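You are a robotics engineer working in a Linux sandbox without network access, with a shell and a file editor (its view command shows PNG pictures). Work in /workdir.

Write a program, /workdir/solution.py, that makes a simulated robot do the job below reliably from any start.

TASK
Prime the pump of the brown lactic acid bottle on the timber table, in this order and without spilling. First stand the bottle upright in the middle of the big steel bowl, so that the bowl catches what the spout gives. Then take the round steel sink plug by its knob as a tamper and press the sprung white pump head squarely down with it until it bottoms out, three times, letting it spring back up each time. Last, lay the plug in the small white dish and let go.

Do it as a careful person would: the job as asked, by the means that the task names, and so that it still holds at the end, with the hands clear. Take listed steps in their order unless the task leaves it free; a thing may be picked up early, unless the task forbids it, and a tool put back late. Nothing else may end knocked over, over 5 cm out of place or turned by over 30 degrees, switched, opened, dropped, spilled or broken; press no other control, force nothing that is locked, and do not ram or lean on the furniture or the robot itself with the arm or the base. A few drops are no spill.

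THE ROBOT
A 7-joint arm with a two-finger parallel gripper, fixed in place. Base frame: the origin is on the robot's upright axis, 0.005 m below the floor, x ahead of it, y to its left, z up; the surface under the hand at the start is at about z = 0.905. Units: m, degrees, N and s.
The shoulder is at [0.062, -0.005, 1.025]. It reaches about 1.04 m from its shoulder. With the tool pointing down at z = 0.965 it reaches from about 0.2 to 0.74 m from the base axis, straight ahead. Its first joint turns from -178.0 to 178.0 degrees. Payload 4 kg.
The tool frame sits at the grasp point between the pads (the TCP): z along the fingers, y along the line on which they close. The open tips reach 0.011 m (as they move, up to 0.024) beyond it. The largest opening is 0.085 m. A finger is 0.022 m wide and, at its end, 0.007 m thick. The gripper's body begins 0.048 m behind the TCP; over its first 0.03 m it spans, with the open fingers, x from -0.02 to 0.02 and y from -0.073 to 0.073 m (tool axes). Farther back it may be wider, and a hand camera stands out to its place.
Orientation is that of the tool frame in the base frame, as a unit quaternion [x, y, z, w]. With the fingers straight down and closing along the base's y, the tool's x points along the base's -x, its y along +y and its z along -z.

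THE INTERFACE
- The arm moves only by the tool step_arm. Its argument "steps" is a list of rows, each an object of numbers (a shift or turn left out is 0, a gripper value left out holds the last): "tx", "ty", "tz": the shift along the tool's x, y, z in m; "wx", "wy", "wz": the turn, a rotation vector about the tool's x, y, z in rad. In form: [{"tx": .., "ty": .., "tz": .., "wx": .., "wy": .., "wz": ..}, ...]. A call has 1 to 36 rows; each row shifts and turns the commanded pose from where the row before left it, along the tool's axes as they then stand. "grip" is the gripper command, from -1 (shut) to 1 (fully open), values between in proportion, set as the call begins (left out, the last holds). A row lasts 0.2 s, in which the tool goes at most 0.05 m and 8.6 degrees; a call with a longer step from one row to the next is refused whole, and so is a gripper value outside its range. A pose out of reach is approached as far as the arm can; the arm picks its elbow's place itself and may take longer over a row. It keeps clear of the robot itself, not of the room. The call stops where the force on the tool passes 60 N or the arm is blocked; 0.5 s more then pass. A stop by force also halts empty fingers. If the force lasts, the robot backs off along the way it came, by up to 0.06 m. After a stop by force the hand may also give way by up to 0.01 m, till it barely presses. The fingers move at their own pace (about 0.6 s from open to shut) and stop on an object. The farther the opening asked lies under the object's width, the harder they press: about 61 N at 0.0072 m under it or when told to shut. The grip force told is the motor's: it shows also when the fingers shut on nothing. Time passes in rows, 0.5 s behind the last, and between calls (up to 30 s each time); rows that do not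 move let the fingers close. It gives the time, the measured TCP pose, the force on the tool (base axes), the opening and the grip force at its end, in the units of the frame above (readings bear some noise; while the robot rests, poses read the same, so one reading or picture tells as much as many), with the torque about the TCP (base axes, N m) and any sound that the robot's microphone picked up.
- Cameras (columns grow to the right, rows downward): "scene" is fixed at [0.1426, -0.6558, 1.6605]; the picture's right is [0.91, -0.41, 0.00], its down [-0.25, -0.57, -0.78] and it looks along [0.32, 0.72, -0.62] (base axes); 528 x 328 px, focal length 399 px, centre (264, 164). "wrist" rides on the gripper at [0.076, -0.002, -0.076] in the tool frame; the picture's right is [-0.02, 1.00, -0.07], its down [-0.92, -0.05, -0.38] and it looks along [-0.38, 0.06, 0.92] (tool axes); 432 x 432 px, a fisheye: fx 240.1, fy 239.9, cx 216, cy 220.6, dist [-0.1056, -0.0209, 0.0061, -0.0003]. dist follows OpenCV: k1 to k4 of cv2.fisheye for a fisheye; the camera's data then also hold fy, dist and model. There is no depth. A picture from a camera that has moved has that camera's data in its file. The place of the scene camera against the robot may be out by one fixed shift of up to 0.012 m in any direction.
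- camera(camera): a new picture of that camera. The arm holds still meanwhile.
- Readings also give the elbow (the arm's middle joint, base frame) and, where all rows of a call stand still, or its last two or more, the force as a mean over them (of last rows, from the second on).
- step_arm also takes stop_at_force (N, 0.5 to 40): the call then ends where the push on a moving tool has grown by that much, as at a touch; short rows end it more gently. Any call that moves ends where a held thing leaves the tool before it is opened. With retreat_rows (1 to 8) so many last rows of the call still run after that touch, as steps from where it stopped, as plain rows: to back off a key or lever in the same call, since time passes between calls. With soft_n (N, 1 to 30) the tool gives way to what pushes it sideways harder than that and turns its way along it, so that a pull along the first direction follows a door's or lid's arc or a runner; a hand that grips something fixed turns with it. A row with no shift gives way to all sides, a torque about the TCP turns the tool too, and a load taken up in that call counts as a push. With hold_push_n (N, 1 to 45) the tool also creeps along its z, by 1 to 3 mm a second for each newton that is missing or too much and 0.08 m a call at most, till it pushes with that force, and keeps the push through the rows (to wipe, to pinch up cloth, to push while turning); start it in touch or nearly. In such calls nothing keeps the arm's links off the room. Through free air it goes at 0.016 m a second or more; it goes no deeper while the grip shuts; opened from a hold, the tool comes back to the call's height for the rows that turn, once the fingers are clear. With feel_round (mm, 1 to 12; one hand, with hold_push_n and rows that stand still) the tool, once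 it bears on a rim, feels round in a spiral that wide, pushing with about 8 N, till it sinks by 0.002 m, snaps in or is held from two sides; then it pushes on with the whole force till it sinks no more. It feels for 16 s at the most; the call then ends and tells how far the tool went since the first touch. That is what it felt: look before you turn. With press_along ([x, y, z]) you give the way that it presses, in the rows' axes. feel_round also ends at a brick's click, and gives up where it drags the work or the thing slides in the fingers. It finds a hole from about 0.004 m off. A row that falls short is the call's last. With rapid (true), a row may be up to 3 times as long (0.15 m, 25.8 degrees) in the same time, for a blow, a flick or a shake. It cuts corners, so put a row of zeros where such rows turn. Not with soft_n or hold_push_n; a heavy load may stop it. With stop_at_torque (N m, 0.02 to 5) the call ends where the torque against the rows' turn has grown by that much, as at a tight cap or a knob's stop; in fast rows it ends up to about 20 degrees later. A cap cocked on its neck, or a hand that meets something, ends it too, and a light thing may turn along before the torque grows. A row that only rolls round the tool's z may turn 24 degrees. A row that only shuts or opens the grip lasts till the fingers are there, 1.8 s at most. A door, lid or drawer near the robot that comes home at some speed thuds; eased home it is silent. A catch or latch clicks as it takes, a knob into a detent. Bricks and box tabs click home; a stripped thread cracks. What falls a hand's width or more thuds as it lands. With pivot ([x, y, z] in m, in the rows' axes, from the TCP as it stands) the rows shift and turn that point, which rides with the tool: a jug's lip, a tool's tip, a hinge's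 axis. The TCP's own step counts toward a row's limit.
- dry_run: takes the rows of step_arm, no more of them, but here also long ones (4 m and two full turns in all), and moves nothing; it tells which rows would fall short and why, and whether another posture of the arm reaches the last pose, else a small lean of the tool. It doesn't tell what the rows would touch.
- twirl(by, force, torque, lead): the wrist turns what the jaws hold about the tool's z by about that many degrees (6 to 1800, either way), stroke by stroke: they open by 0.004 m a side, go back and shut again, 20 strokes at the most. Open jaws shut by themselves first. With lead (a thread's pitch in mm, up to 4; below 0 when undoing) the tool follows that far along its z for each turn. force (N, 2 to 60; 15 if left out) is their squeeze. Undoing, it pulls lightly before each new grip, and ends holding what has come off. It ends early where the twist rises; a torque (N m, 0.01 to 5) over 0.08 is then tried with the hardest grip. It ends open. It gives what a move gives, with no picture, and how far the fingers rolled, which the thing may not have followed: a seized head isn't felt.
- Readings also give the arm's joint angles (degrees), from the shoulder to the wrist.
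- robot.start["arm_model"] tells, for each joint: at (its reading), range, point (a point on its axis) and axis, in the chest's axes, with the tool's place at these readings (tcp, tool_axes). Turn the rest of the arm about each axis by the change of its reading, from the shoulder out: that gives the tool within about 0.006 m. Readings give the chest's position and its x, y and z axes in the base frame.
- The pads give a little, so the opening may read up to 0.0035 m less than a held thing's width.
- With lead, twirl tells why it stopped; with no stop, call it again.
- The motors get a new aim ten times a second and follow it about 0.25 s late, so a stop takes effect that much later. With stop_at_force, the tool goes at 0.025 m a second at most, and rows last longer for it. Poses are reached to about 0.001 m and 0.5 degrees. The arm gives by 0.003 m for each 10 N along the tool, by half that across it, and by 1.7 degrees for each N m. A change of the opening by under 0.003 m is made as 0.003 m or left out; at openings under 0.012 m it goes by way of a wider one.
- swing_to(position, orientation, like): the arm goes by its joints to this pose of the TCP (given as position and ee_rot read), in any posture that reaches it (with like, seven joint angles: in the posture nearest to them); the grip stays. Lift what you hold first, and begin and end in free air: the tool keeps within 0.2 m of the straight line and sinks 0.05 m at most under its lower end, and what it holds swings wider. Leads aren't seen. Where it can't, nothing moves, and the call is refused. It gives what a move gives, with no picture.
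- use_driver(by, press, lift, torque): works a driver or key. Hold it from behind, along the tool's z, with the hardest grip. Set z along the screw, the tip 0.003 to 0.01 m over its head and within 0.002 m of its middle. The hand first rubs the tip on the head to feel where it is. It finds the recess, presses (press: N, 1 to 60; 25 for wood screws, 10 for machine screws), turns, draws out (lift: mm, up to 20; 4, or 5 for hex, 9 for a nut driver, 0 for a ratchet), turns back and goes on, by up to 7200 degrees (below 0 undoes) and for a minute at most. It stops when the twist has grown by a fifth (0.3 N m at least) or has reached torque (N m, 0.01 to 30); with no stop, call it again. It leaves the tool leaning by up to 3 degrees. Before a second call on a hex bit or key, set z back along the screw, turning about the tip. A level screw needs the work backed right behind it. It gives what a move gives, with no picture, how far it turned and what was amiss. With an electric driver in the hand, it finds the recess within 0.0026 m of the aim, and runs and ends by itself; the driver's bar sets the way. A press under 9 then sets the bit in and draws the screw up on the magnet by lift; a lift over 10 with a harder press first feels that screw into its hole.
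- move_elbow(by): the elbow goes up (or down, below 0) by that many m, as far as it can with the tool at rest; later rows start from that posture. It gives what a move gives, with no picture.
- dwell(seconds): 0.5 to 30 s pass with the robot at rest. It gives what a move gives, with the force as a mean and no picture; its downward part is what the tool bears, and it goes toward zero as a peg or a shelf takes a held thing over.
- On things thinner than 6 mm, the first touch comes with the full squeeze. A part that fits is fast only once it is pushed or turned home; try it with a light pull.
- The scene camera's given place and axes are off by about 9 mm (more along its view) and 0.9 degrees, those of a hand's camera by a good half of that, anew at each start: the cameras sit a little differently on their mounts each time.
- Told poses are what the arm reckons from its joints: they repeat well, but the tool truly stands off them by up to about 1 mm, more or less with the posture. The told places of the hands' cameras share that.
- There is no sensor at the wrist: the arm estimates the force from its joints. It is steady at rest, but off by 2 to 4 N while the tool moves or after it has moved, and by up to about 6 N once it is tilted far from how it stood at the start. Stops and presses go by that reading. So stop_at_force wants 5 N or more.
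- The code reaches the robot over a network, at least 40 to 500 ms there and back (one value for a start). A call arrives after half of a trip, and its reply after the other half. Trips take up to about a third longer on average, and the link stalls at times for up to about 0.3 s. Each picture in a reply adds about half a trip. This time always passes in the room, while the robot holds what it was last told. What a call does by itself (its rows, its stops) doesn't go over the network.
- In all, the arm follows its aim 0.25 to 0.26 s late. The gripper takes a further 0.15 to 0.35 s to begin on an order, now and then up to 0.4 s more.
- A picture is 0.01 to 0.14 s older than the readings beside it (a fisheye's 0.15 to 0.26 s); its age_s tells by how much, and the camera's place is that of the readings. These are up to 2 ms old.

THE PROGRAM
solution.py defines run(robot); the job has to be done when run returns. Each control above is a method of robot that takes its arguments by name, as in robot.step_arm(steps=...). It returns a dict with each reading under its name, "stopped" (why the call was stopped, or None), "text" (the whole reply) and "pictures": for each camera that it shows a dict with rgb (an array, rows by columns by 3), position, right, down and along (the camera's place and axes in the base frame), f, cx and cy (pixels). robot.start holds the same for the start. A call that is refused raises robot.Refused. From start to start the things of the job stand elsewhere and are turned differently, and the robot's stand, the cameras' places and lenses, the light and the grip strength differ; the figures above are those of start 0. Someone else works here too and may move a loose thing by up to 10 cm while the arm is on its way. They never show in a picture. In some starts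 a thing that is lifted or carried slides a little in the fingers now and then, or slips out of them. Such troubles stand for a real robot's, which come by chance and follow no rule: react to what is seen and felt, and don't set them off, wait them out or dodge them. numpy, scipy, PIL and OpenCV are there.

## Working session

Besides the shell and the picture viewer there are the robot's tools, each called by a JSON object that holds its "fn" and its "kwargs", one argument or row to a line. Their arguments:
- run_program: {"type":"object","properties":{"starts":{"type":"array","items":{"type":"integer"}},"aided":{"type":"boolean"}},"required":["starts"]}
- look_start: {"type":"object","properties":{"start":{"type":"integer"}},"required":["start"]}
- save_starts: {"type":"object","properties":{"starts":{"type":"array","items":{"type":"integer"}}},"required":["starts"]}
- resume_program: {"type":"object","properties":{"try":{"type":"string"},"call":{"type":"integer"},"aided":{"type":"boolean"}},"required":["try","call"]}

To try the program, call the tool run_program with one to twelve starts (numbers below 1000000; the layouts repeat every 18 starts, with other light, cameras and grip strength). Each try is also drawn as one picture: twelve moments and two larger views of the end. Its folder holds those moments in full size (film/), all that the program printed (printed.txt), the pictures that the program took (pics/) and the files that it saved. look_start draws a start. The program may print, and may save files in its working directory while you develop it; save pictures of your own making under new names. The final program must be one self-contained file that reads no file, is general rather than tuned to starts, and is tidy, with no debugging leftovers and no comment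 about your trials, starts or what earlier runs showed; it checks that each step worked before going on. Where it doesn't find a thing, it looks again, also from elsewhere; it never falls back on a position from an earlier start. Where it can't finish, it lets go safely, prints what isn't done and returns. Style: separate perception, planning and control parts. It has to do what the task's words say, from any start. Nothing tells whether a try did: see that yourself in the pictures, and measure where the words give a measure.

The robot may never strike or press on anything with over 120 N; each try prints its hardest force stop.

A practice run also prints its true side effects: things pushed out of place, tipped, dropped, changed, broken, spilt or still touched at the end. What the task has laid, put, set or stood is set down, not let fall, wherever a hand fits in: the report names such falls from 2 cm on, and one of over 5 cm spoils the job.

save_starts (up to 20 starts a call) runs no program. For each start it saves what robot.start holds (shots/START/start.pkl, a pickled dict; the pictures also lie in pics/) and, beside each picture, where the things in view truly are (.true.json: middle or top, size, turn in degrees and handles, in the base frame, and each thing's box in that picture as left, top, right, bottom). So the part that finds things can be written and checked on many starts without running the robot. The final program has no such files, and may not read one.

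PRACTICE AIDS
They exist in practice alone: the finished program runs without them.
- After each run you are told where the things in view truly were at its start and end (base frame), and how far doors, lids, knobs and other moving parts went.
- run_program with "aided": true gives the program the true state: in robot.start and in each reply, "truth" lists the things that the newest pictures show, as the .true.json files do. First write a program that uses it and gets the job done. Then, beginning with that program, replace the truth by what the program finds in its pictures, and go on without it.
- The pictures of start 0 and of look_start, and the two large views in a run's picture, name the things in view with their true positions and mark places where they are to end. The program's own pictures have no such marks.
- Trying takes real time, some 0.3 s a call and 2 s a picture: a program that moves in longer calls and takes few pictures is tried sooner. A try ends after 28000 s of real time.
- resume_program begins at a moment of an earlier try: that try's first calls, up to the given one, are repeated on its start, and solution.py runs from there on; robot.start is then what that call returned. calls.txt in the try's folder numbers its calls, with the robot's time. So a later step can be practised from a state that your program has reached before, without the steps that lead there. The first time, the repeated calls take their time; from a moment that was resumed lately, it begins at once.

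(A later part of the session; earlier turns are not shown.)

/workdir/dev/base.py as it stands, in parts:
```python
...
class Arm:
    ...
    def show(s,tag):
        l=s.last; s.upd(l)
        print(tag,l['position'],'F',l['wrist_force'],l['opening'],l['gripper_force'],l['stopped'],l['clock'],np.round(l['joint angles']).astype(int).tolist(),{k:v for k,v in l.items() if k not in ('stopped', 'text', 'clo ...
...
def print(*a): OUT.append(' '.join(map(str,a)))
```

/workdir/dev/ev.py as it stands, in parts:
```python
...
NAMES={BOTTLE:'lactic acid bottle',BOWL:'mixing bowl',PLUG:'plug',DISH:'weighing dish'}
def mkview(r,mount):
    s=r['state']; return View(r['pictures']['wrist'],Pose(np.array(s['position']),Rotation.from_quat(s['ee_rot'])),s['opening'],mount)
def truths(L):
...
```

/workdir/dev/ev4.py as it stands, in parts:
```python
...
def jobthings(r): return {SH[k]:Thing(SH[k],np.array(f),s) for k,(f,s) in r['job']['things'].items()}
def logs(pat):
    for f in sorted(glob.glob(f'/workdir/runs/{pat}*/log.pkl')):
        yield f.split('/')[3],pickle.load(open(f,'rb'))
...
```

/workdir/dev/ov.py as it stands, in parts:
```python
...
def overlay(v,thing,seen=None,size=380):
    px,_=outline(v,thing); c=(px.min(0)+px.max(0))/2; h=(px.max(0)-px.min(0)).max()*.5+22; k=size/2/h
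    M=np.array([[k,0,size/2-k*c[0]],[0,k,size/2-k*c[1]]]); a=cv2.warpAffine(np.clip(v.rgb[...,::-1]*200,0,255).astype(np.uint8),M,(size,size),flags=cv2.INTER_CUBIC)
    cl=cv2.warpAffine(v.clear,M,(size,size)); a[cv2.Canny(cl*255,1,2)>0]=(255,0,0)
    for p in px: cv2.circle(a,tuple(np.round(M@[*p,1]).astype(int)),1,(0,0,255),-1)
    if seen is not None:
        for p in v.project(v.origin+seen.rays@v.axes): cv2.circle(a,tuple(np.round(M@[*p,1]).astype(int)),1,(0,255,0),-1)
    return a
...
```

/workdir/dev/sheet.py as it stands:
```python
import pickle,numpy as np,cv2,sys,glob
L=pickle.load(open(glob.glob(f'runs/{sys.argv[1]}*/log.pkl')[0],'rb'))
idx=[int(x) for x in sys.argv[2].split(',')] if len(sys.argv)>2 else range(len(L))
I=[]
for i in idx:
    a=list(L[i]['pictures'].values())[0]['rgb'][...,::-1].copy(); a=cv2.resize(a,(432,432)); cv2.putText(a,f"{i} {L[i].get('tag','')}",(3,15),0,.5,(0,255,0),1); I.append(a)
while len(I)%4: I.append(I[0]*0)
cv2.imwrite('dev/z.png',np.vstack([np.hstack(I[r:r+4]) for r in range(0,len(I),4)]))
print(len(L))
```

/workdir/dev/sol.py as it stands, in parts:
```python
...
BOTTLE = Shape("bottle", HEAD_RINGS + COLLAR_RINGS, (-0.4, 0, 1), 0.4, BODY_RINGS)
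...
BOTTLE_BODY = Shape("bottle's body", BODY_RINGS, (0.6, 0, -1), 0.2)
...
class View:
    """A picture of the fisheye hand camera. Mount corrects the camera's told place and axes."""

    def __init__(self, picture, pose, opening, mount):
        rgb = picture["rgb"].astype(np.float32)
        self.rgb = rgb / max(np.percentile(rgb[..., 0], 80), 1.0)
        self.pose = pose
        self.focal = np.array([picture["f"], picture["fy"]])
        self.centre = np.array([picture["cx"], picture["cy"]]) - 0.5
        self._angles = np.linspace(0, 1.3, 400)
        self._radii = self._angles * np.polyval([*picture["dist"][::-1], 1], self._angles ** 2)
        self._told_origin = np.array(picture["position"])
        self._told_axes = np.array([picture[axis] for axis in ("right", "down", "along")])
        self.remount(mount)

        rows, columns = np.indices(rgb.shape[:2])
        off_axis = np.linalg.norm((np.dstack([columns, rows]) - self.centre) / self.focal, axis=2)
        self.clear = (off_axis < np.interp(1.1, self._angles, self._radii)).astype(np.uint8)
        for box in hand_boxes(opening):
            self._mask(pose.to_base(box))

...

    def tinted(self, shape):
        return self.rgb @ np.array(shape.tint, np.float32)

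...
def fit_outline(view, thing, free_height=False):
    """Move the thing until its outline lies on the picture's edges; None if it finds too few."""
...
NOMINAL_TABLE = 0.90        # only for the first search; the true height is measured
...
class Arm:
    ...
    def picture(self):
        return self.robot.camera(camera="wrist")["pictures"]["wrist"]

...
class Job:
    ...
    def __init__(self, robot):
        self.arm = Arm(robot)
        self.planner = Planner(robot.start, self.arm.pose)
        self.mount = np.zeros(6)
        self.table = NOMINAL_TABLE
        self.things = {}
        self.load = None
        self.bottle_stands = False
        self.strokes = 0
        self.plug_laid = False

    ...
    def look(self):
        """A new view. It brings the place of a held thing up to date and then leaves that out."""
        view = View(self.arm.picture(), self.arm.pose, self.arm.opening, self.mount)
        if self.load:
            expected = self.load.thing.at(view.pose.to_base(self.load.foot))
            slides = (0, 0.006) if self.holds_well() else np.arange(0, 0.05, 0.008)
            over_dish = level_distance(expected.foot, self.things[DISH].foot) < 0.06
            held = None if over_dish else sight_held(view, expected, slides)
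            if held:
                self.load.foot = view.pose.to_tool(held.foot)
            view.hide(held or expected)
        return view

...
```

```bash
cd /workdir/dev; cat > ev5.py <<'E'
from ev4 import *
def grey(v,rgb):
    rows, columns = np.indices(rgb.shape[:2])
    off = np.linalg.norm((np.dstack([columns, rows]) - v.centre) / v.focal, axis=2)
    m=(off<np.interp(1.1,v._angles,v._radii))&(v.clear==0)
    px=rgb[m].astype(float); px=px[px[:,0]<np.percentile(px[:,0],50)]
    g=px.mean(0); return g[1:]/g[0],g[0],m.sum()
R=[]
for f in sorted(glob.glob('/workdir/shots/*/start.pkl')):
    s=pickle.load(open(f,'rb')); v=mkview(dict(state=s,pictures=s['pictures']),np.zeros(6)); rgb=s['pictures']['wrist']['rgb']
    g,b,n=grey(v,rgb); R.append([*g,b,n,np.percentile(rgb[...,0],80),int(f.split('/')[3])])
R=np.array(R); print(R[np.argsort(R[:,1])][[0,1,2,3,4,-3,-2,-1]]); print(R.min(0),R.max(0))
for name,L in logs('00[89]'):
    G=np.array([grey(mkview(r,np.zeros(6)),r['pictures']['wrist']['rgb'])[0] for r in L]); print(name,G.mean(0),G.min(0),G.max(0))
E
python3 ev5.py
```

```text
[[     0.8       0.62     19.71  46774.      203.     2002.  ]
 [     0.78      0.63     24.22  40397.      201.        7.  ]
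 [     0.79      0.67     26.46  51346.      227.        6.  ]
 [     0.81      0.68     21.98  53960.      188.     5005.  ]
 [     0.84      0.68     21.73  41406.      216.   110011.  ]
 [     1.04      0.87     14.09  38207.      155.     6006.  ]
 [     1.01      0.87     23.39  37780.      198.   440014.  ]
 [     0.91      0.9      37.29  38758.      226.   660016.  ]]
[    0.78     0.62    10.87 37313.     155.       0.  ] [     1.04      0.9      37.29  53960.      255.   990019.  ]
008_start36 [0.88 0.86] [0.79 0.71] [0.91 0.9 ]
008_start37 [0.98 0.9 ] [0.9  0.76] [1.01 0.95]
008_start41 [0.95 0.87] [0.9  0.76] [1.   0.95]
009_start38 [0.95 0.9 ] [0.85 0.74] [0.97 0.95]
009_start39 [0.86 0.81] [0.77 0.66] [0.89 0.86]
009_start40 [0.87 0.77] [0.79 0.66] [0.9  0.82]
009_start42 [0.74 0.62] [0.65 0.48] [0.78 0.68]
009_start43 [0.95 0.9 ] [0.88 0.76] [0.99 0.96]
009_start44 [0.96 0.96] [0.86 0.82] [0.99 1.01]
009_start45 [0.87 0.85] [0.78 0.69] [0.9 0.9]
009_start46 [0.93 0.88] [0.83 0.68] [0.96 0.95]
009_start47 [1.   0.91] [0.88 0.72] [1.04 0.98]
009_start48 [0.98 0.86] [0.86 0.66] [1.01 0.9 ]
009_start49 [0.96 0.8 ] [0.86 0.63] [1.01 0.88]
009_start50 [0.9 0.8] [0.78 0.61] [0.93 0.85]
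```

```bash
cd /workdir/dev; cp sol.py sol_old.py; python3 - <<'E'
s=open('p1_perception.py').read()
s=s.replace('''    """A picture of the fisheye hand camera. Mount corrects the camera's told place and axes."""

    def __init__(self, picture, pose, opening, mount):
        rgb = picture["rgb"].astype(np.float32)
''','''    """A picture of the fisheye hand camera.

    Mount corrects the camera's told place and axes, and cast is the colour that it gives to grey.
    """

    def __init__(self, picture, pose, opening, mount, cast=1.0):
        rgb = (picture["rgb"] / cast).astype(np.float32)
''')
s=s.replace('''        self.clear = (off_axis < np.interp(1.1, self._angles, self._radii)).astype(np.uint8)
''','''        self._field = off_axis < np.interp(1.1, self._angles, self._radii)
        self.clear = self._field.astype(np.uint8)
''')
s=s.replace('''    def tinted(self, shape):
''','''    def colour_cast(self):
        """The colour of the empty dark grey gripper, relative to its red."""
        colours = self.rgb[self._field & (self.clear == 0)]
        darkest, lightest = np.percentile(colours[:, 0], [15, 55])
        colours = colours[(colours[:, 0] > darkest) & (colours[:, 0] <= lightest)]
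        return np.median(colours / colours[:, :1], axis=0)

    def tinted(self, shape):
''')
open('p1_perception.py','w').write(s)
s=open('p2_rest.py').read()
s=s.replace('''        self.mount = np.zeros(6)
        self.table = NOMINAL_TABLE
        self.things = {}
''','''        self.mount = np.zeros(6)
        self.cast = View(robot.start["pictures"]["wrist"], self.arm.pose, self.arm.opening,
                         self.mount).colour_cast()
        self.table = NOMINAL_TABLE
        self.things = {}
''')
s=s.replace("self.arm.opening, self.mount)\n        if self.load:","self.arm.opening, self.mount, self.cast)\n        if self.load:")
open('p2_rest.py','w').write(s)
s=open('ev.py').read()
s=s.replace("def mkview(r,mount):","def mkview(r,mount,cast=1.0):").replace("s['opening'],mount)","s['opening'],mount,cast)")
open('ev.py','w').write(s)
E
cat p1_perception.py p2_rest.py > sol.py
cat > ev5.py <<'E'
from ev4 import *
R=[]
for f in sorted(glob.glob('/workdir/shots/*/start.pkl')):
    s=pickle.load(open(f,'rb')); v=mkview(dict(state=s,pictures=s['pictures']),np.zeros(6)); n=int(f.split('/')[3])
    c=v.colour_cast(); R.append([*c[1:],n])
    g=glob.glob(f'/workdir/runs/00[2-6]_start{n}/log.pkl')
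    if g:
        L=pickle.load(open(g[-1],'rb'))
        if 'state' in L[0]: print(n,c[1:],*[mkview(r,np.zeros(6)).colour_cast()[1:] for r in L[:4]])
R=np.array(R); print(R[np.argsort(R[:,1])][[0,1,2,3,4,-3,-2,-1]])
for name,L in logs('00[89]'):
    print(name,*[mkview(r,np.zeros(6)).colour_cast()[1:] for r in L[:4]])
E
python3 ev5.py
```

```text
0 [0.82 0.74] [0.9  0.91] [0.9  0.92] [0.9  0.92] [0.89 0.9 ]
1 [0.86 0.75] [0.9  0.86] [0.89 0.84] [0.9  0.85] [0.91 0.87]
14 [0.86 0.73] [0.96 0.94] [0.93 0.88] [0.94 0.88] [0.93 0.87]
2 [0.82 0.72] [0.9  0.88] [0.9  0.89] [0.89 0.88] [0.88 0.87]
3 [1.   0.81] [1.02 0.9 ] [1.02 0.91] [1.02 0.91] [1.   0.89]
4 [0.89 0.76] [1.   0.94] [1.   0.95] [1.   0.94] [0.98 0.94]
5 [0.94 0.83] [1.05 1.  ] [1.05 1.01] [1.04 1.03] [1.03 1.02]
[[     0.81      0.63   2002.  ]
 [     0.78      0.64      7.  ]
 [     0.86      0.69   4004.  ]
 [     0.85      0.69 110011.  ]
 [     0.79      0.7  330013.  ]
 [     0.86      0.86     11.  ]
 [     1.02      0.9  440014.  ]
 [     0.92      0.91 660016.  ]]
008_start36 [0.92 0.89] [0.92 0.91] [0.92 0.91] [0.91 0.9 ]
008_start37 [1.   0.93] [1.   0.94] [1.   0.94] [0.99 0.93]
008_start41 [0.98 0.91] [0.98 0.93] [0.98 0.95] [0.98 0.94]
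009_start38 [0.98 0.94] [0.98 0.94] [0.98 0.95] [0.97 0.95]
009_start39 [0.89 0.85] [0.89 0.87] [0.89 0.88] [0.88 0.86]
009_start40 [0.9  0.81] [0.9  0.83] [0.91 0.84] [0.9  0.83]
009_start42 [0.77 0.67] [0.78 0.68] [0.78 0.69] [0.76 0.66]
009_start43 [0.98 0.95] [0.98 0.96] [0.98 0.97] [0.97 0.96]
009_start44 [0.98 1.  ] [0.98 1.  ] [0.98 1.02] [0.98 1.  ]
009_start45 [0.89 0.87] [0.88 0.88] [0.88 0.88] [0.88 0.88]
009_start46 [0.94 0.92] [0.94 0.92] [0.95 0.93] [0.94 0.92]
009_start47 [1.   0.92] [1.   0.93] [1.   0.93] [1.   0.91]
009_start48 [1.   0.91] [1.02 0.92] [1.   0.92] [1.  0.9]
009_start49 [0.98 0.85] [0.98 0.85] [0.98 0.85] [0.98 0.84]
009_start50 [0.93 0.84] [0.93 0.85] [0.92 0.84] [0.91 0.83]
```

```bash
cd /workdir; for d in runs/00[89]*; do echo $d $(grep -c 'inspect_bottle/look' $d/out.txt) $(grep -c 'survey/look' $d/out.txt); done; grep PIC runs/009_start44/out.txt | cut -c1-150 | tail -18
```

```text
runs/008_start36 0 4
runs/008_start37 0 4
runs/008_start41 1 4
runs/009_start38 0 4
runs/009_start39 2 4
runs/009_start40 1 4
runs/009_start42 0 4
runs/009_start43 0 4
runs/009_start44 2 4
runs/009_start45 2 4
runs/009_start46 0 4
runs/009_start47 2 4
runs/009_start48 2 4
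runs/009_start49 2 4
runs/009_start50 2 4
PIC 20 stand_bottle/inspect_bottle/locate/look bottle[0.6413, -0.0727, 0.902] bowl[0.6406, -0.0726, 0.898] plug[0.5842, 0.1495, 0.898] dish[0.4713, 0.
PIC 21 stand_bottle/inspect_bottle/look bottle[0.6414, -0.0725, 0.902] bowl[0.6406, -0.0726, 0.898] plug[0.5842, 0.1495, 0.898] dish[0.4713, 0.5272, 0
PIC 22 prime_pump/pick/locate/look bottle[0.6414, -0.0725, 0.902] bowl[0.6405, -0.0724, 0.898] plug[0.5842, 0.1495, 0.898] dish[0.4713, 0.5272, 0.898]
PIC 23 prime_pump/pick/recheck/look bottle[0.6414, -0.0725, 0.902] bowl[0.6405, -0.0724, 0.898] plug[0.584, 0.1491, 0.898] dish[0.4713, 0.5272, 0.898]
PIC 24 prime_pump/pick/recheck/look bottle[0.6414, -0.0725, 0.902] bowl[0.6405, -0.0724, 0.898] plug[0.5831, 0.1484, 0.898] dish[0.4713, 0.5272, 0.898
PIC 25 prime_pump/pick/recheck/look bottle[0.6414, -0.0725, 0.902] bowl[0.6405, -0.0724, 0.898] plug[0.5832, 0.1482, 0.898] dish[0.4713, 0.5272, 0.898
PIC 26 prime_pump/pick/recheck/look bottle[0.6414, -0.0725, 0.902] bowl[0.6405, -0.0724, 0.898] plug[0.5832, 0.1479, 0.898] dish[0.4713, 0.5272, 0.898
PIC 27 prime_pump/pick/look bottle[0.6414, -0.0725, 0.902] bowl[0.6405, -0.0724, 0.898] plug[0.5828, 0.1479, 0.898] dish[0.4713, 0.5272, 0.898] load[-
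PIC 28 prime_pump/inspect_bottle/locate/look bottle[0.6414, -0.0725, 0.902] bowl[0.6405, -0.0724, 0.898] plug[0.5828, 0.1479, 0.898] dish[0.4713, 0.52
PIC 29 prime_pump/inspect_bottle/locate/look bottle[0.6412, -0.0725, 0.902] bowl[0.6404, -0.0725, 0.898] plug[0.5828, 0.1479, 0.898] dish[0.4713, 0.52
PIC 30 prime_pump/inspect_bottle/locate/look bottle[0.6403, -0.0723, 0.902] bowl[0.6403, -0.0722, 0.898] plug[0.5828, 0.1479, 0.898] dish[0.4713, 0.52
PIC 31 prime_pump/inspect_bottle/locate/look bottle[0.6404, -0.0726, 0.902] bowl[0.6404, -0.0726, 0.898] plug[0.5828, 0.1479, 0.898] dish[0.4713, 0.52
PIC 32 lay_plug/set_down_in/locate/look bottle[0.6408, -0.0721, 0.902] bowl[0.6405, -0.0724, 0.898] plug[0.5828, 0.1479, 0.898] dish[0.4713, 0.5272, 0
PIC 33 lay_plug/set_down_in/recheck/look bottle[0.6408, -0.0721, 0.902] bowl[0.6405, -0.0724, 0.898] plug[0.5828, 0.1479, 0.898] dish[0.4717, 0.5263, 
PIC 34 lay_plug/set_down_in/recheck/look bottle[0.6408, -0.0721, 0.902] bowl[0.6405, -0.0724, 0.898] plug[0.5828, 0.1479, 0.898] dish[0.4709, 0.5262, 
PIC 35 lay_plug/look bottle[0.6408, -0.0721, 0.902] bowl[0.6405, -0.0724, 0.898] plug[0.4709, 0.5263, 0.9175] dish[0.471, 0.5261, 0.898]
PIC 36 lay_plug/inspect_bottle/locate/look bottle[0.6408, -0.0721, 0.902] bowl[0.6405, -0.0724, 0.898] plug[0.4709, 0.5263, 0.9175] dish[0.471, 0.5261
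PIC 37 lay_plug/inspect_bottle/look bottle[0.6414, -0.0716, 0.902] bowl[0.6405, -0.0724, 0.898] plug[0.4709, 0.5263, 0.9175] dish[0.471, 0.5261, 0.898
```

```bash
cd /workdir/dev; cat > ev7.py <<'E'
from ev4 import *
from ov import overlay
O=[]
for name,L in list(logs('00[89]'))[:12:2]:
    cast=mkview(L[0],np.zeros(6)).colour_cast()
    for tag in ('stand_bottle/inspect_bottle/locate/look','prime_pump/inspect_bottle/locate/look'):
        i=[i for i,r in enumerate(L) if r['tag']==tag][0]
        v=mkview(L[i],L[i]['job']['mount'],cast); b=replace(jobthings(L[i+1])[BOTTLE],shape=BOTTLE_BODY)
        s=fit_outline(v,b); print(name,s and (round(s.support,2),(s.thing.foot-b.foot)*1e3))
        O.append(overlay(v,b,s))
cv2.imwrite('z.png',np.vstack([np.hstack(O[r:r+4]) for r in range(0,12,4)]))
E
python3 ev7.py
```

```text
008_start36 (np.float64(0.76), array([-0.81,  0.47,  0.  ]))
008_start36 (np.float64(0.78), array([0.53, 0.09, 0.  ]))
008_start41 (np.float64(0.7), array([-1.02,  0.18,  0.  ]))
008_start41 (np.float64(0.53), array([0.5 , 0.51, 0.  ]))
009_start39 (np.float64(0.49), array([-1.37,  0.72,  0.  ]))
009_start39 (np.float64(0.48), array([ 0.63, -1.91,  0.  ]))
009_start42 (np.float64(0.63), array([-0.76,  0.22,  0.  ]))
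009_start42 (np.float64(0.6), array([-0.02,  0.85,  0.  ]))
009_start44 (np.float64(0.56), array([-1.2 , -0.69,  0.  ]))
009_start44 (np.float64(0.48), array([0.69, 0.24, 0.  ]))
009_start46 (np.float64(0.58), array([-1.22,  0.27,  0.  ]))
009_start46 (np.float64(0.55), array([ 0.46, -1.09,  0.  ]))
```

View /workdir/dev/z.png

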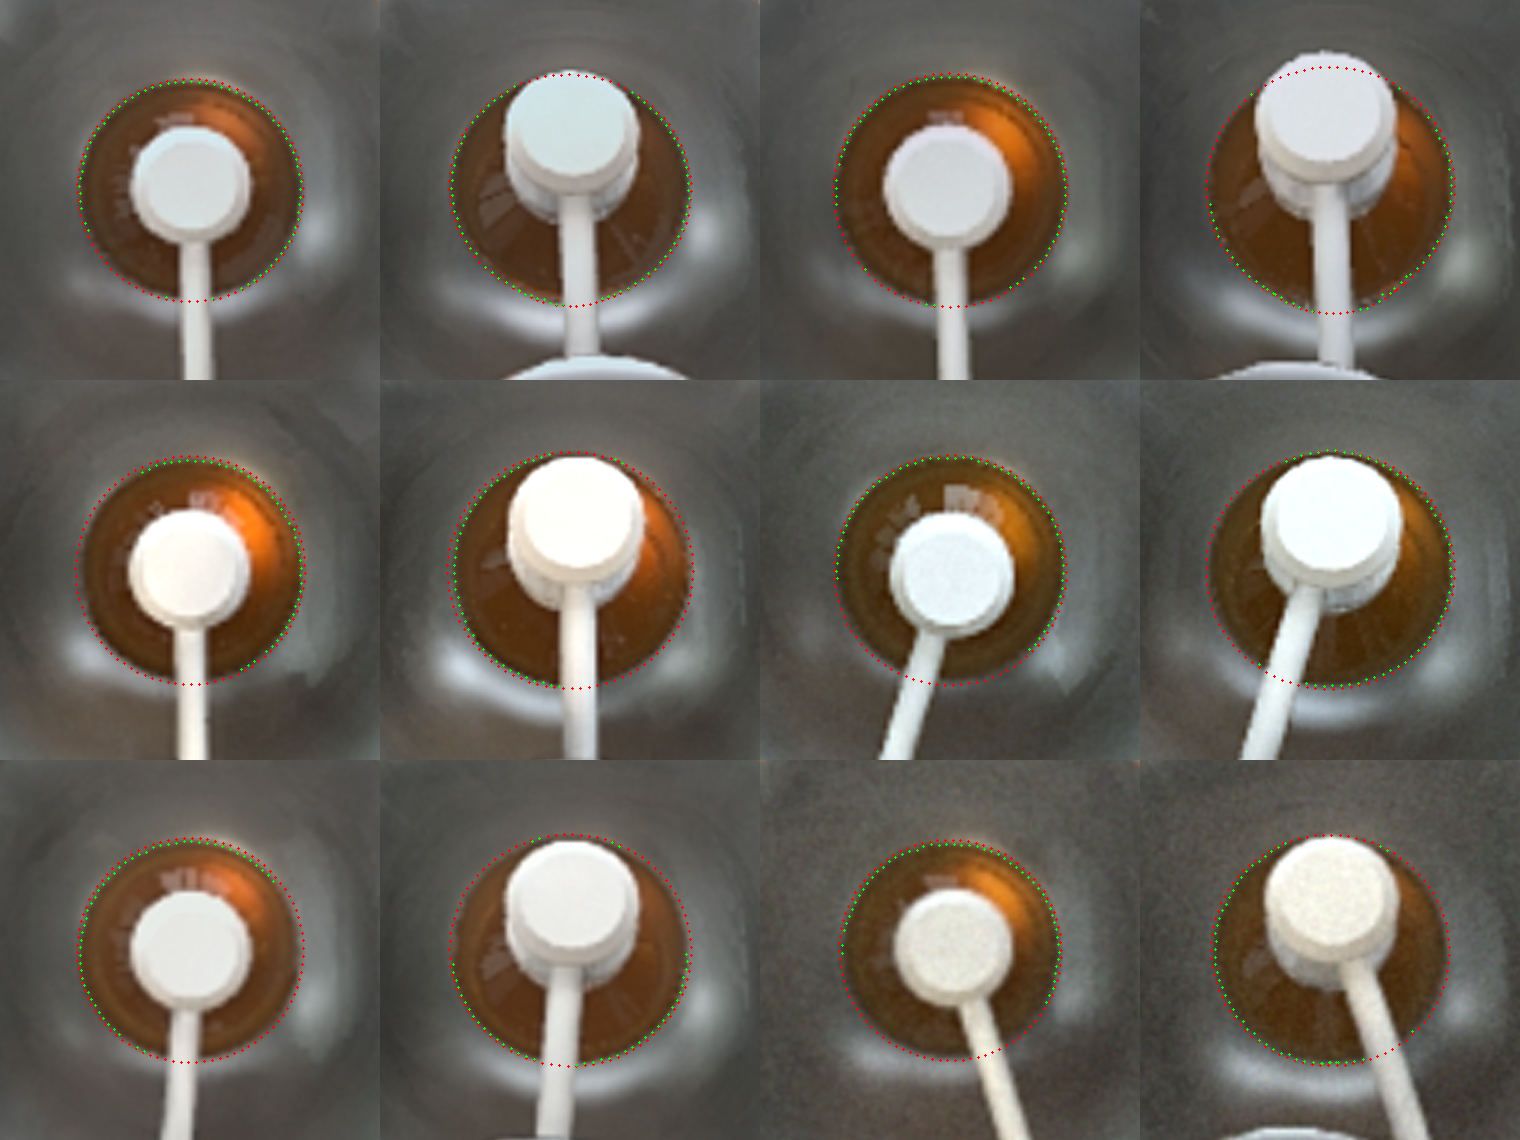

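```bash
cd /workdir; cat > dev/show.sh <<'E'
#!/bin/bash
# usage: show.sh run pattern before after
grep -v '^dry' /workdir/runs/$1/out.txt | sed -e 's/ q\[[^]]*\]//' -e 's/ bowl\[[^]]*\]//' -e 's/ dish\[[^]]*\]//' -e 's/ J\[[^]]*\]//' | cut -c1-210 | grep -B${3:-3} -A${4:-3} -- "$2"
E
chmod +x dev/show.sh; for s in 39 49 50; do echo == $s; dev/show.sh 009_start$s free_hand 3 2; done; echo; grep -l 'sound\|hear' runs/00[89]*/out.txt; grep -h 'reach' runs/00[89]*/out.txt | cut -c1-200 | head; grep -c '^swing' runs/00[89]*/out.txt
```

```text
== 39
PIC 14 stand_bottle/pick/recheck/look bottle[0.5216, -0.2023, 0.8895] plug[0.4382, 0.2774, 0.8895]
step_ stand_bottle/pick t71.5 [0.5178, -0.2021, 1.0182] F[2.26, 2.54, -1.22] o0.0355 g22.9  
step_ stand_bottle/pick/go t73.7 [0.5179, -0.2026, 1.0482] F[0.6, -1.96, -6.07] o0.0312 g22.4  
PIC 15 free_hand/put_back/look bottle[0.5212, -0.2024, 0.8895] plug[0.4382, 0.2774, 0.8895] load[-41.5, 0.0, 121.9] slide -0.0
step_ free_hand/let_go t76.3 [0.5171, -0.2025, 1.048] F[1.89, -1.3, -2.74] o0.0706 g0.1  
step_ free_hand/let_go t78.7 [0.5173, -0.2023, 1.1081] F[1.22, -0.03, 0.36] o0.0706 g0.1  
step_ stand_bottle/pick/locate/travel/go t81.2 [0.4729, -0.1866, 1.1697] F[1.27, 1.35, -2.23] o0.0706 g0.2  
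PIC 16 stand_bottle/pick/locate/look bottle[0.5216, -0.2027, 0.8895] plug[0.4382, 0.2774, 0.8895]
== 49
PIC 14 stand_bottle/pick/recheck/look bottle[0.4089, -0.2394, 0.8979] plug[0.74, 0.4133, 0.8979]
step_ stand_bottle/pick t81.2 [0.4041, -0.2403, 1.0263] F[-1.57, -0.25, -0.1] o0.0351 g83.1  
step_ stand_bottle/pick/go t83.5 [0.4039, -0.2403, 1.058] F[-2.12, -0.19, -1.25] o0.0312 g83.4  
PIC 15 free_hand/put_back/look bottle[0.4088, -0.2394, 0.8979] plug[0.74, 0.4133, 0.8979] load[-40.1, -0.0, 122.1] slide -0.0
step_ free_hand/let_go t86.7 [0.4037, -0.2399, 1.0579] F[-1.62, -0.28, -2.25] o0.0698 g0.0  
step_ free_hand/let_go t89.2 [0.4048, -0.2398, 1.1163] F[-1.16, 0.62, -0.89] o0.0698 g0.1  
step_ stand_bottle/pick/locate/travel/go t92.5 [0.3715, -0.2075, 1.1772] F[-0.44, -0.13, -2.23] o0.0698 g0.0  
PIC 16 stand_bottle/pick/locate/look bottle[0.4129, -0.2387, 0.8979] plug[0.74, 0.4133, 0.8979]
--
step_ prime_pump/pick/travel/go t206.3 [0.7105, 0.3959, 1.1179] F[-1.94, -0.54, -1.24] o0.0452 g0.1  
step_ prime_pump/pick/go t208.9 [0.7366, 0.4113, 1.0214] F[-1.83, -0.48, 0.5] o0.0452 g0.0  
PIC 38 prime_pump/pick/recheck/look bottle[0.4156, -0.0346, 0.9019] plug[0.7415, 0.4127, 0.8979]
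step_ free_hand/rise t211.8 [0.7358, 0.4111, 1.0483] F[-1.76, -0.15, -1.67] o0.0452 g0.1  
step_ free_hand/rise t214.5 [0.7104, 0.3954, 1.1183] F[-1.25, -0.17, -2.16] o0.0452 g0.0  
step_ prime_pump/pick/locate/travel/go t217.4 [0.6199, 0.3403, 1.178] F[-0.32, 1.82, -1.0] o0.0452 g0.0  
PIC 39 prime_pump/pick/locate/look bottle[0.4156, -0.0346, 0.9019] plug[0.7415, 0.4127, 0.8979]
== 50
PIC 23 prime_pump/pick/recheck/look bottle[0.6794, -0.0478, 0.8975] plug[0.4049, 0.2654, 0.8935]
step_ prime_pump/pick/creep t135.2 [0.4003, 0.2644, 0.9781] F[-0.17, 0.06, -1.09] o0.0452 g0.0  
PIC 24 prime_pump/pick/recheck/look bottle[0.6794, -0.0478, 0.8975] plug[0.404, 0.2651, 0.8935]
step_ free_hand/rise t137.9 [0.4004, 0.2646, 1.044] F[0.9, 0.81, -0.35] o0.0452 g0.0  
step_ free_hand/rise t140.4 [0.4007, 0.2644, 1.1139] F[-0.2, 0.15, -0.54] o0.0452 g0.1  
step_ prime_pump/pick/locate/travel/go t143.2 [0.3613, 0.2349, 1.1743] F[-0.53, -0.09, -0.55] o0.0452 g0.1  
PIC 25 prime_pump/pick/locate/look bottle[0.6794, -0.0478, 0.8975] plug[0.404, 0.2651, 0.8935]
--
step_ prime_pump/inspect_bottle/locate/travel/go t278.0 [0.5891, -0.0423, 1.1214] F[0.59, 0.78, -1.01] o0.0204 g29.0  
PIC 35 prime_pump/inspect_bottle/locate/look bottle[0.6795, -0.0483, 0.8975] plug[0.4436, 0.3453, 0.8935] load[-7.7, 0.1, 32.6] slide -1.3
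step_ lay_plug/set_down_in/locate/travel/go t283.2 [0.295, 0.1683, 1.1212] F[1.1, -1.6, -1.3] o0.0 g22.7 stopped in row 18: the held thing left the tool; t heard:thud
step_ free_hand/let_go t285.4 [0.2949, 0.1684, 1.1213] F[-0.28, -1.53, -0.5] o0.0456 g0.1  
step_ free_hand/let_go t287.8 [0.2945, 0.1683, 1.1811] F[0.32, 0.16, -0.16] o0.0456 g0.1  
step_ lay_plug/pick/locate/travel/go t290.2 [0.2543, 0.1412, 1.1735] F[0.49, 0.51, -0.61] o0.0456 g0.1  
PIC 36 lay_plug/pick/locate/look bottle[0.6797, -0.0481, 0.8975] plug[0.2981, 0.1706, 0.8935]

runs/009_start50/out.txt
dry every row is in reach
dry every row is in reach
dry every row is in reach
dry every row is in reach
dry every row is in reach
dry every row is in reach
dry every row is in reach
dry every row is in reach
dry every row is in reach
dry every row is in reach
runs/008_start36/out.txt:2
runs/008_start37/out.txt:2
runs/008_start41/out.txt:3
runs/009_start38/out.txt:2
runs/009_start39/out.txt:3
runs/009_start40/out.txt:2
runs/009_start42/out.txt:2
runs/009_start43/out.txt:2
runs/009_start44/out.txt:2
runs/009_start45/out.txt:2
runs/009_start46/out.txt:2
runs/009_start47/out.txt:2
runs/009_start48/out.txt:2
runs/009_start49/out.txt:3
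runs/009_start50/out.txt:3
```

```bash
cd /workdir; grep PIC runs/009_start49/out.txt | sed -e 's/ bo[tw][a-z]*\[[^]]*\]//g' -e 's/ dish\[[^]]*\]//' | sed -n 27,52p; python3 dev/sheet.py 009_start49 0,1,2,3,28,37,38,39,40,41,42,43; dev/show.sh 009_start50 'prime_pump/inspect_bottle/locate/look' 3 0
```

```text
PIC 26 stand_bottle/inspect_bottle/locate/look plug[0.74, 0.4133, 0.8979]
PIC 27 stand_bottle/inspect_bottle/look plug[0.74, 0.4133, 0.8979]
PIC 28 prime_pump/pick/locate/look plug[0.74, 0.4133, 0.8979]
PIC 29 prime_pump/pick/locate/look plug[0.74, 0.4133, 0.8979]
PIC 30 prime_pump/pick/locate/look plug[0.74, 0.4133, 0.8979]
PIC 31 prime_pump/pick/locate/look plug[0.74, 0.4133, 0.8979]
PIC 32 prime_pump/pick/locate/look plug[0.74, 0.4133, 0.8979]
PIC 33 prime_pump/pick/locate/look plug[0.7414, 0.4127, 0.8979]
PIC 34 prime_pump/pick/locate/look plug[0.7414, 0.4127, 0.8979]
PIC 35 prime_pump/pick/locate/look plug[0.7414, 0.4127, 0.8979]
PIC 36 prime_pump/pick/locate/look plug[0.7414, 0.4127, 0.8979]
PIC 37 prime_pump/pick/locate/look plug[0.7414, 0.4127, 0.8979]
PIC 38 prime_pump/pick/recheck/look plug[0.7415, 0.4127, 0.8979]
PIC 39 prime_pump/pick/locate/look plug[0.7415, 0.4127, 0.8979]
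PIC 40 prime_pump/pick/locate/look plug[0.7415, 0.4127, 0.8979]
PIC 41 prime_pump/pick/locate/look plug[0.7415, 0.4127, 0.8979]
PIC 42 prime_pump/pick/locate/look plug[0.7415, 0.4127, 0.8979]
PIC 43 prime_pump/pick/locate/look plug[0.7415, 0.4127, 0.8979]
PIC 44 prime_pump/pick/locate/look plug[0.7418, 0.4123, 0.8979]
PIC 45 prime_pump/pick/locate/look plug[0.7418, 0.4123, 0.8979]
PIC 46 prime_pump/pick/locate/look plug[0.7418, 0.4123, 0.8979]
PIC 47 prime_pump/pick/locate/look plug[0.7418, 0.4123, 0.8979]
PIC 48 prime_pump/pick/locate/look plug[0.7418, 0.4123, 0.8979]
PIC 49 prime_pump/pick/locate/look plug[0.7418, 0.4123, 0.8979]
PIC 50 prime_pump/pick/recheck/look plug[0.3351, 0.1733, 0.8979]
PIC 51 prime_pump/pick/recheck/look plug[0.3354, 0.1735, 0.8979]
65
step_ prime_pump/inspect_bottle/locate/travel/rise t169.4 [0.4396, 0.343, 1.0437] F[-0.41, -0.05, -0.77] o0.0209 g28.9  
step_ prime_pump/inspect_bottle/locate/travel/rise t172.0 [0.4392, 0.3437, 1.1218] F[0.94, 0.73, -1.82] o0.0209 g29.3  
step_ prime_pump/inspect_bottle/locate/travel/go t177.6 [0.5904, -0.0415, 1.1208] F[0.31, 2.05, -1.21] o0.0209 g28.8  
PIC 32 prime_pump/inspect_bottle/locate/look bottle[0.6794, -0.0478, 0.8975] plug[0.4436, 0.3453, 0.8935] load[-7.7, 0.1, 32.6] slide -1.3
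--
step_ prime_pump t205.8 [0.6751, -0.0477, 1.0988] F[-0.24, 1.02, -1.37] o0.0209 g28.8  
step_ prime_pump/inspect_bottle/locate/travel/rise t207.7 [0.6756, -0.0475, 1.1215] F[0.79, 0.54, -0.67] o0.0209 g28.6  
step_ prime_pump/inspect_bottle/locate/travel/go t210.6 [0.589, -0.0417, 1.1218] F[-0.18, 0.31, -1.28] o0.0209 g28.9  
PIC 33 prime_pump/inspect_bottle/locate/look bottle[0.6793, -0.0479, 0.8975] plug[0.4436, 0.3453, 0.8935] load[-7.7, 0.1, 32.6] slide -1.3
--
step_ prime_pump t240.3 [0.6748, -0.0481, 1.0999] F[0.46, 0.73, -0.23] o0.0209 g28.1  
step_ prime_pump/inspect_bottle/locate/travel/rise t242.3 [0.6753, -0.0477, 1.1213] F[-0.09, 0.7, -0.42] o0.0209 g28.3  
step_ prime_pump/inspect_bottle/locate/travel/go t245.1 [0.5894, -0.042, 1.1219] F[0.55, 1.13, -0.16] o0.0209 g28.6  
PIC 34 prime_pump/inspect_bottle/locate/look bottle[0.6791, -0.0483, 0.8975] plug[0.4436, 0.3453, 0.8935] load[-7.7, 0.1, 32.6] slide -1.3
--
step_ prime_pump t273.2 [0.6758, -0.0479, 1.0996] F[-0.03, 0.36, -1.11] o0.0204 g28.9  
step_ prime_pump/inspect_bottle/locate/travel/rise t275.2 [0.6757, -0.0476, 1.1211] F[-0.1, 1.04, -1.03] o0.0204 g29.2  
step_ prime_pump/inspect_bottle/locate/travel/go t278.0 [0.5891, -0.0423, 1.1214] F[0.59, 0.78, -1.01] o0.0204 g29.0  
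PIC 35 prime_pump/inspect_bottle/locate/look bottle[0.6795, -0.0483, 0.8975] plug[0.4436, 0.3453, 0.8935] load[-7.7, 0.1, 32.6] slide -1.3
```

View /workdir/dev/z.png

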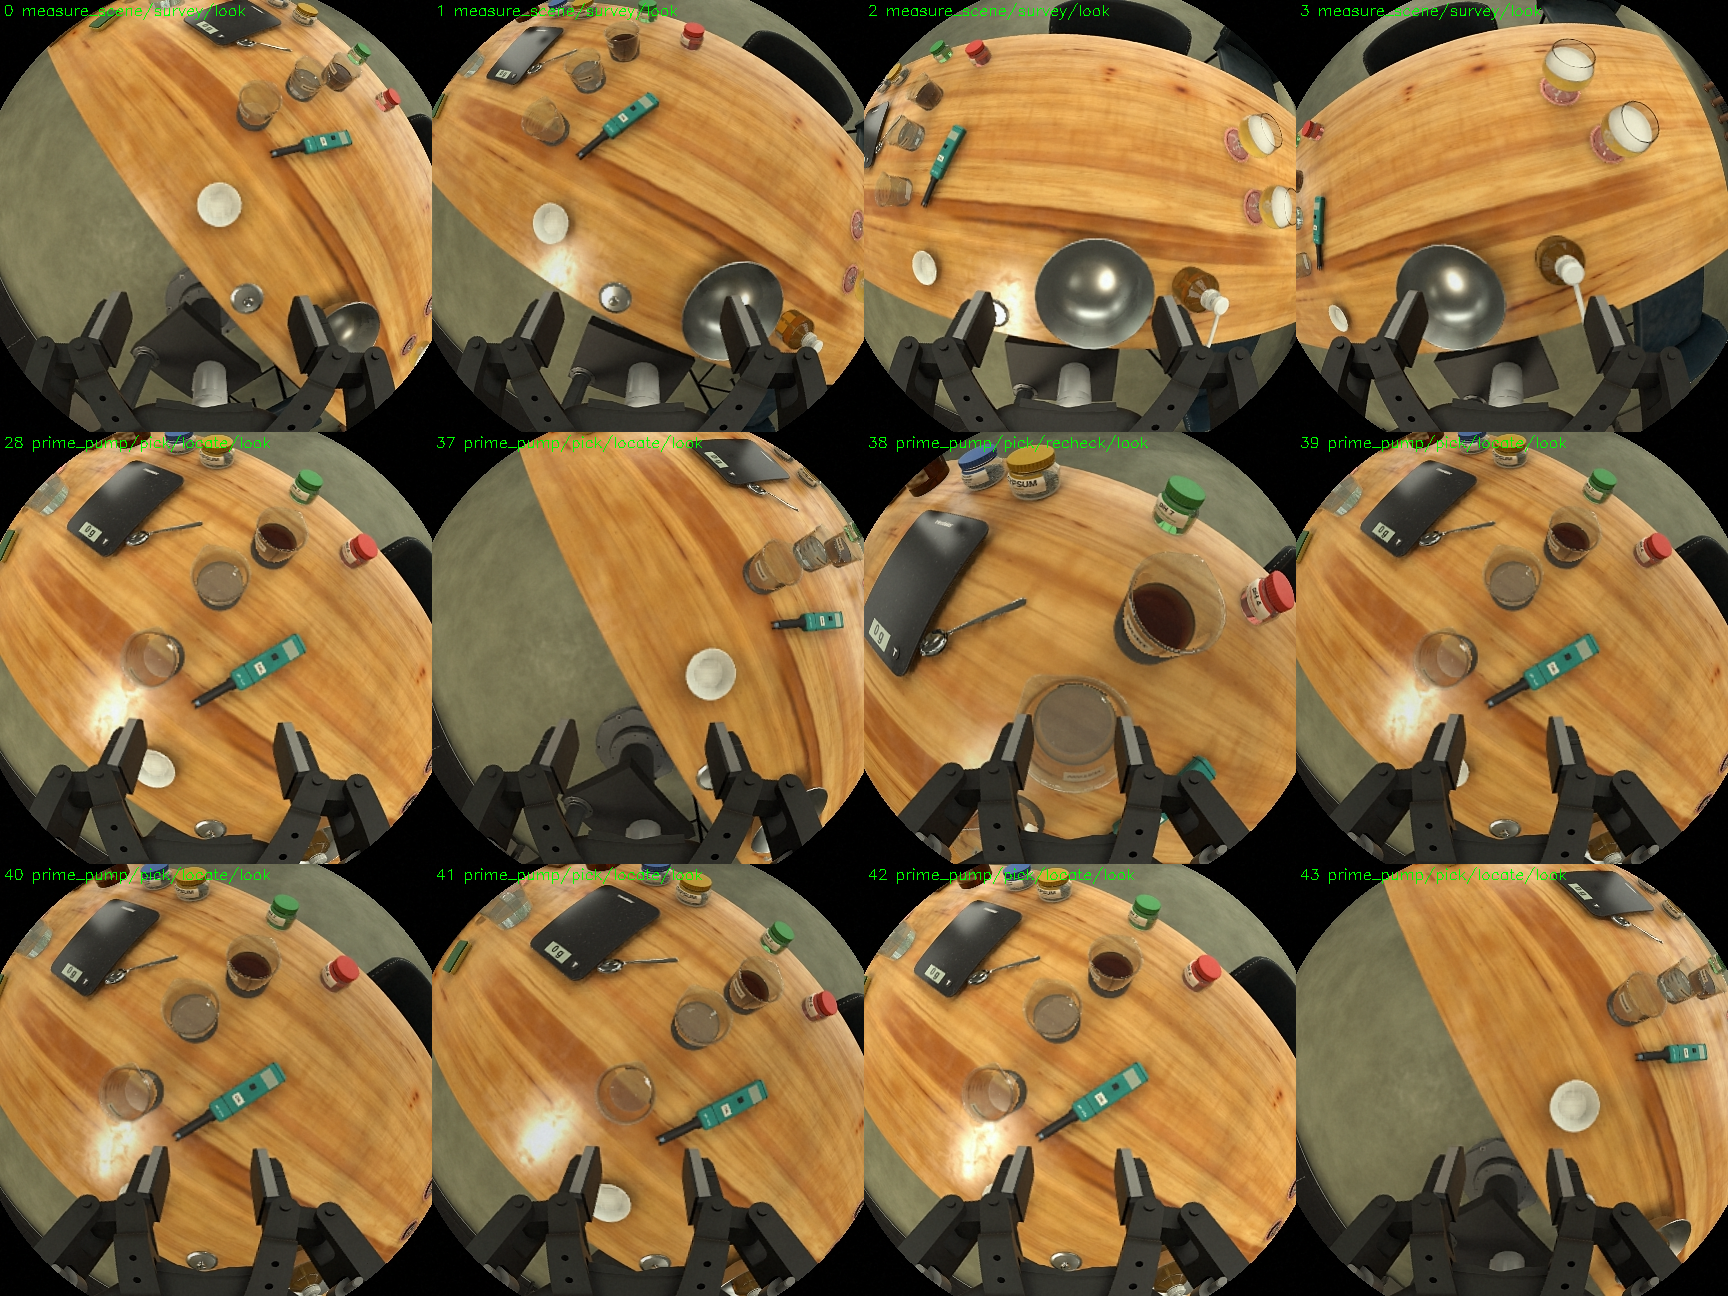

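```bash
cd /workdir; grep '^step_ prime_pump t' runs/009_start50/out.txt | sed -e 's/ q\[[^]]*\]//' -e 's/ J\[[^]]*\]//' -e 's/step_ prime_pump //' | awk '{print $1,$4,$7,$8}' | tr -d ']' | paste - - - - ; python3 dev/sheet.py 009_start50 31,32,33,34,35,36,41,42
```

```text
t184.0 1.0944 -2.15 o0.0209	t185.4 1.0893 0.01 o0.0209	t186.7 1.0867 3.3 o0.0209	t188.1 1.085 6.71 o0.0209
t189.5 1.0836 9.52 o0.0209	t190.8 1.0818 13.79 o0.0209	t192.2 1.08 17.83 o0.0209	t193.6 1.0785 21.85 o0.0209
t194.9 1.0776 24.15 o0.0209	t196.3 1.0765 27.13 o0.0209	t197.7 1.0757 29.24 o0.0209	t199.1 1.0746 31.02 o0.0209
t200.5 1.0744 33.59 o0.0209	t201.8 1.0744 37.16 o0.0209	t205.8 1.0988 -1.37 o0.0209	t217.0 1.0948 -1.4 o0.0209
t218.3 1.0897 -2.15 o0.0209	t219.7 1.0866 2.02 o0.0209	t221.1 1.0852 5.04 o0.0209	t222.4 1.0835 9.68 o0.0209
t223.8 1.0819 14.14 o0.0209	t225.2 1.0802 17.78 o0.0209	t226.5 1.0784 20.4 o0.0209	t227.9 1.0775 22.66 o0.0209
t229.3 1.0764 25.76 o0.0209	t230.6 1.0757 28.4 o0.0209	t232.0 1.0745 30.68 o0.0209	t233.4 1.0744 32.89 o0.0209
t234.8 1.0744 35.54 o0.0209	t236.2 1.0743 37.55 o0.0209	t240.3 1.0999 -0.23 o0.0209	t251.5 1.0947 -1.48 o0.0204
t252.8 1.09 -0.4 o0.0204	t254.2 1.0866 2.26 o0.0204	t255.6 1.0851 5.91 o0.0204	t256.9 1.0835 10.03 o0.0204
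t258.3 1.0818 13.6 o0.0204	t259.6 1.0799 17.43 o0.0204	t261.0 1.0784 20.65 o0.0204	t262.4 1.0776 23.55 o0.0204
t263.7 1.0765 25.97 o0.0204	t265.1 1.0755 29.32 o0.0204	t266.5 1.0746 30.86 o0.0204	t267.8 1.0744 34.24 o0.0204
t269.2 1.0744 37.64 o0.0204	t273.2 1.0996 -1.11 o0.0204		
49
```

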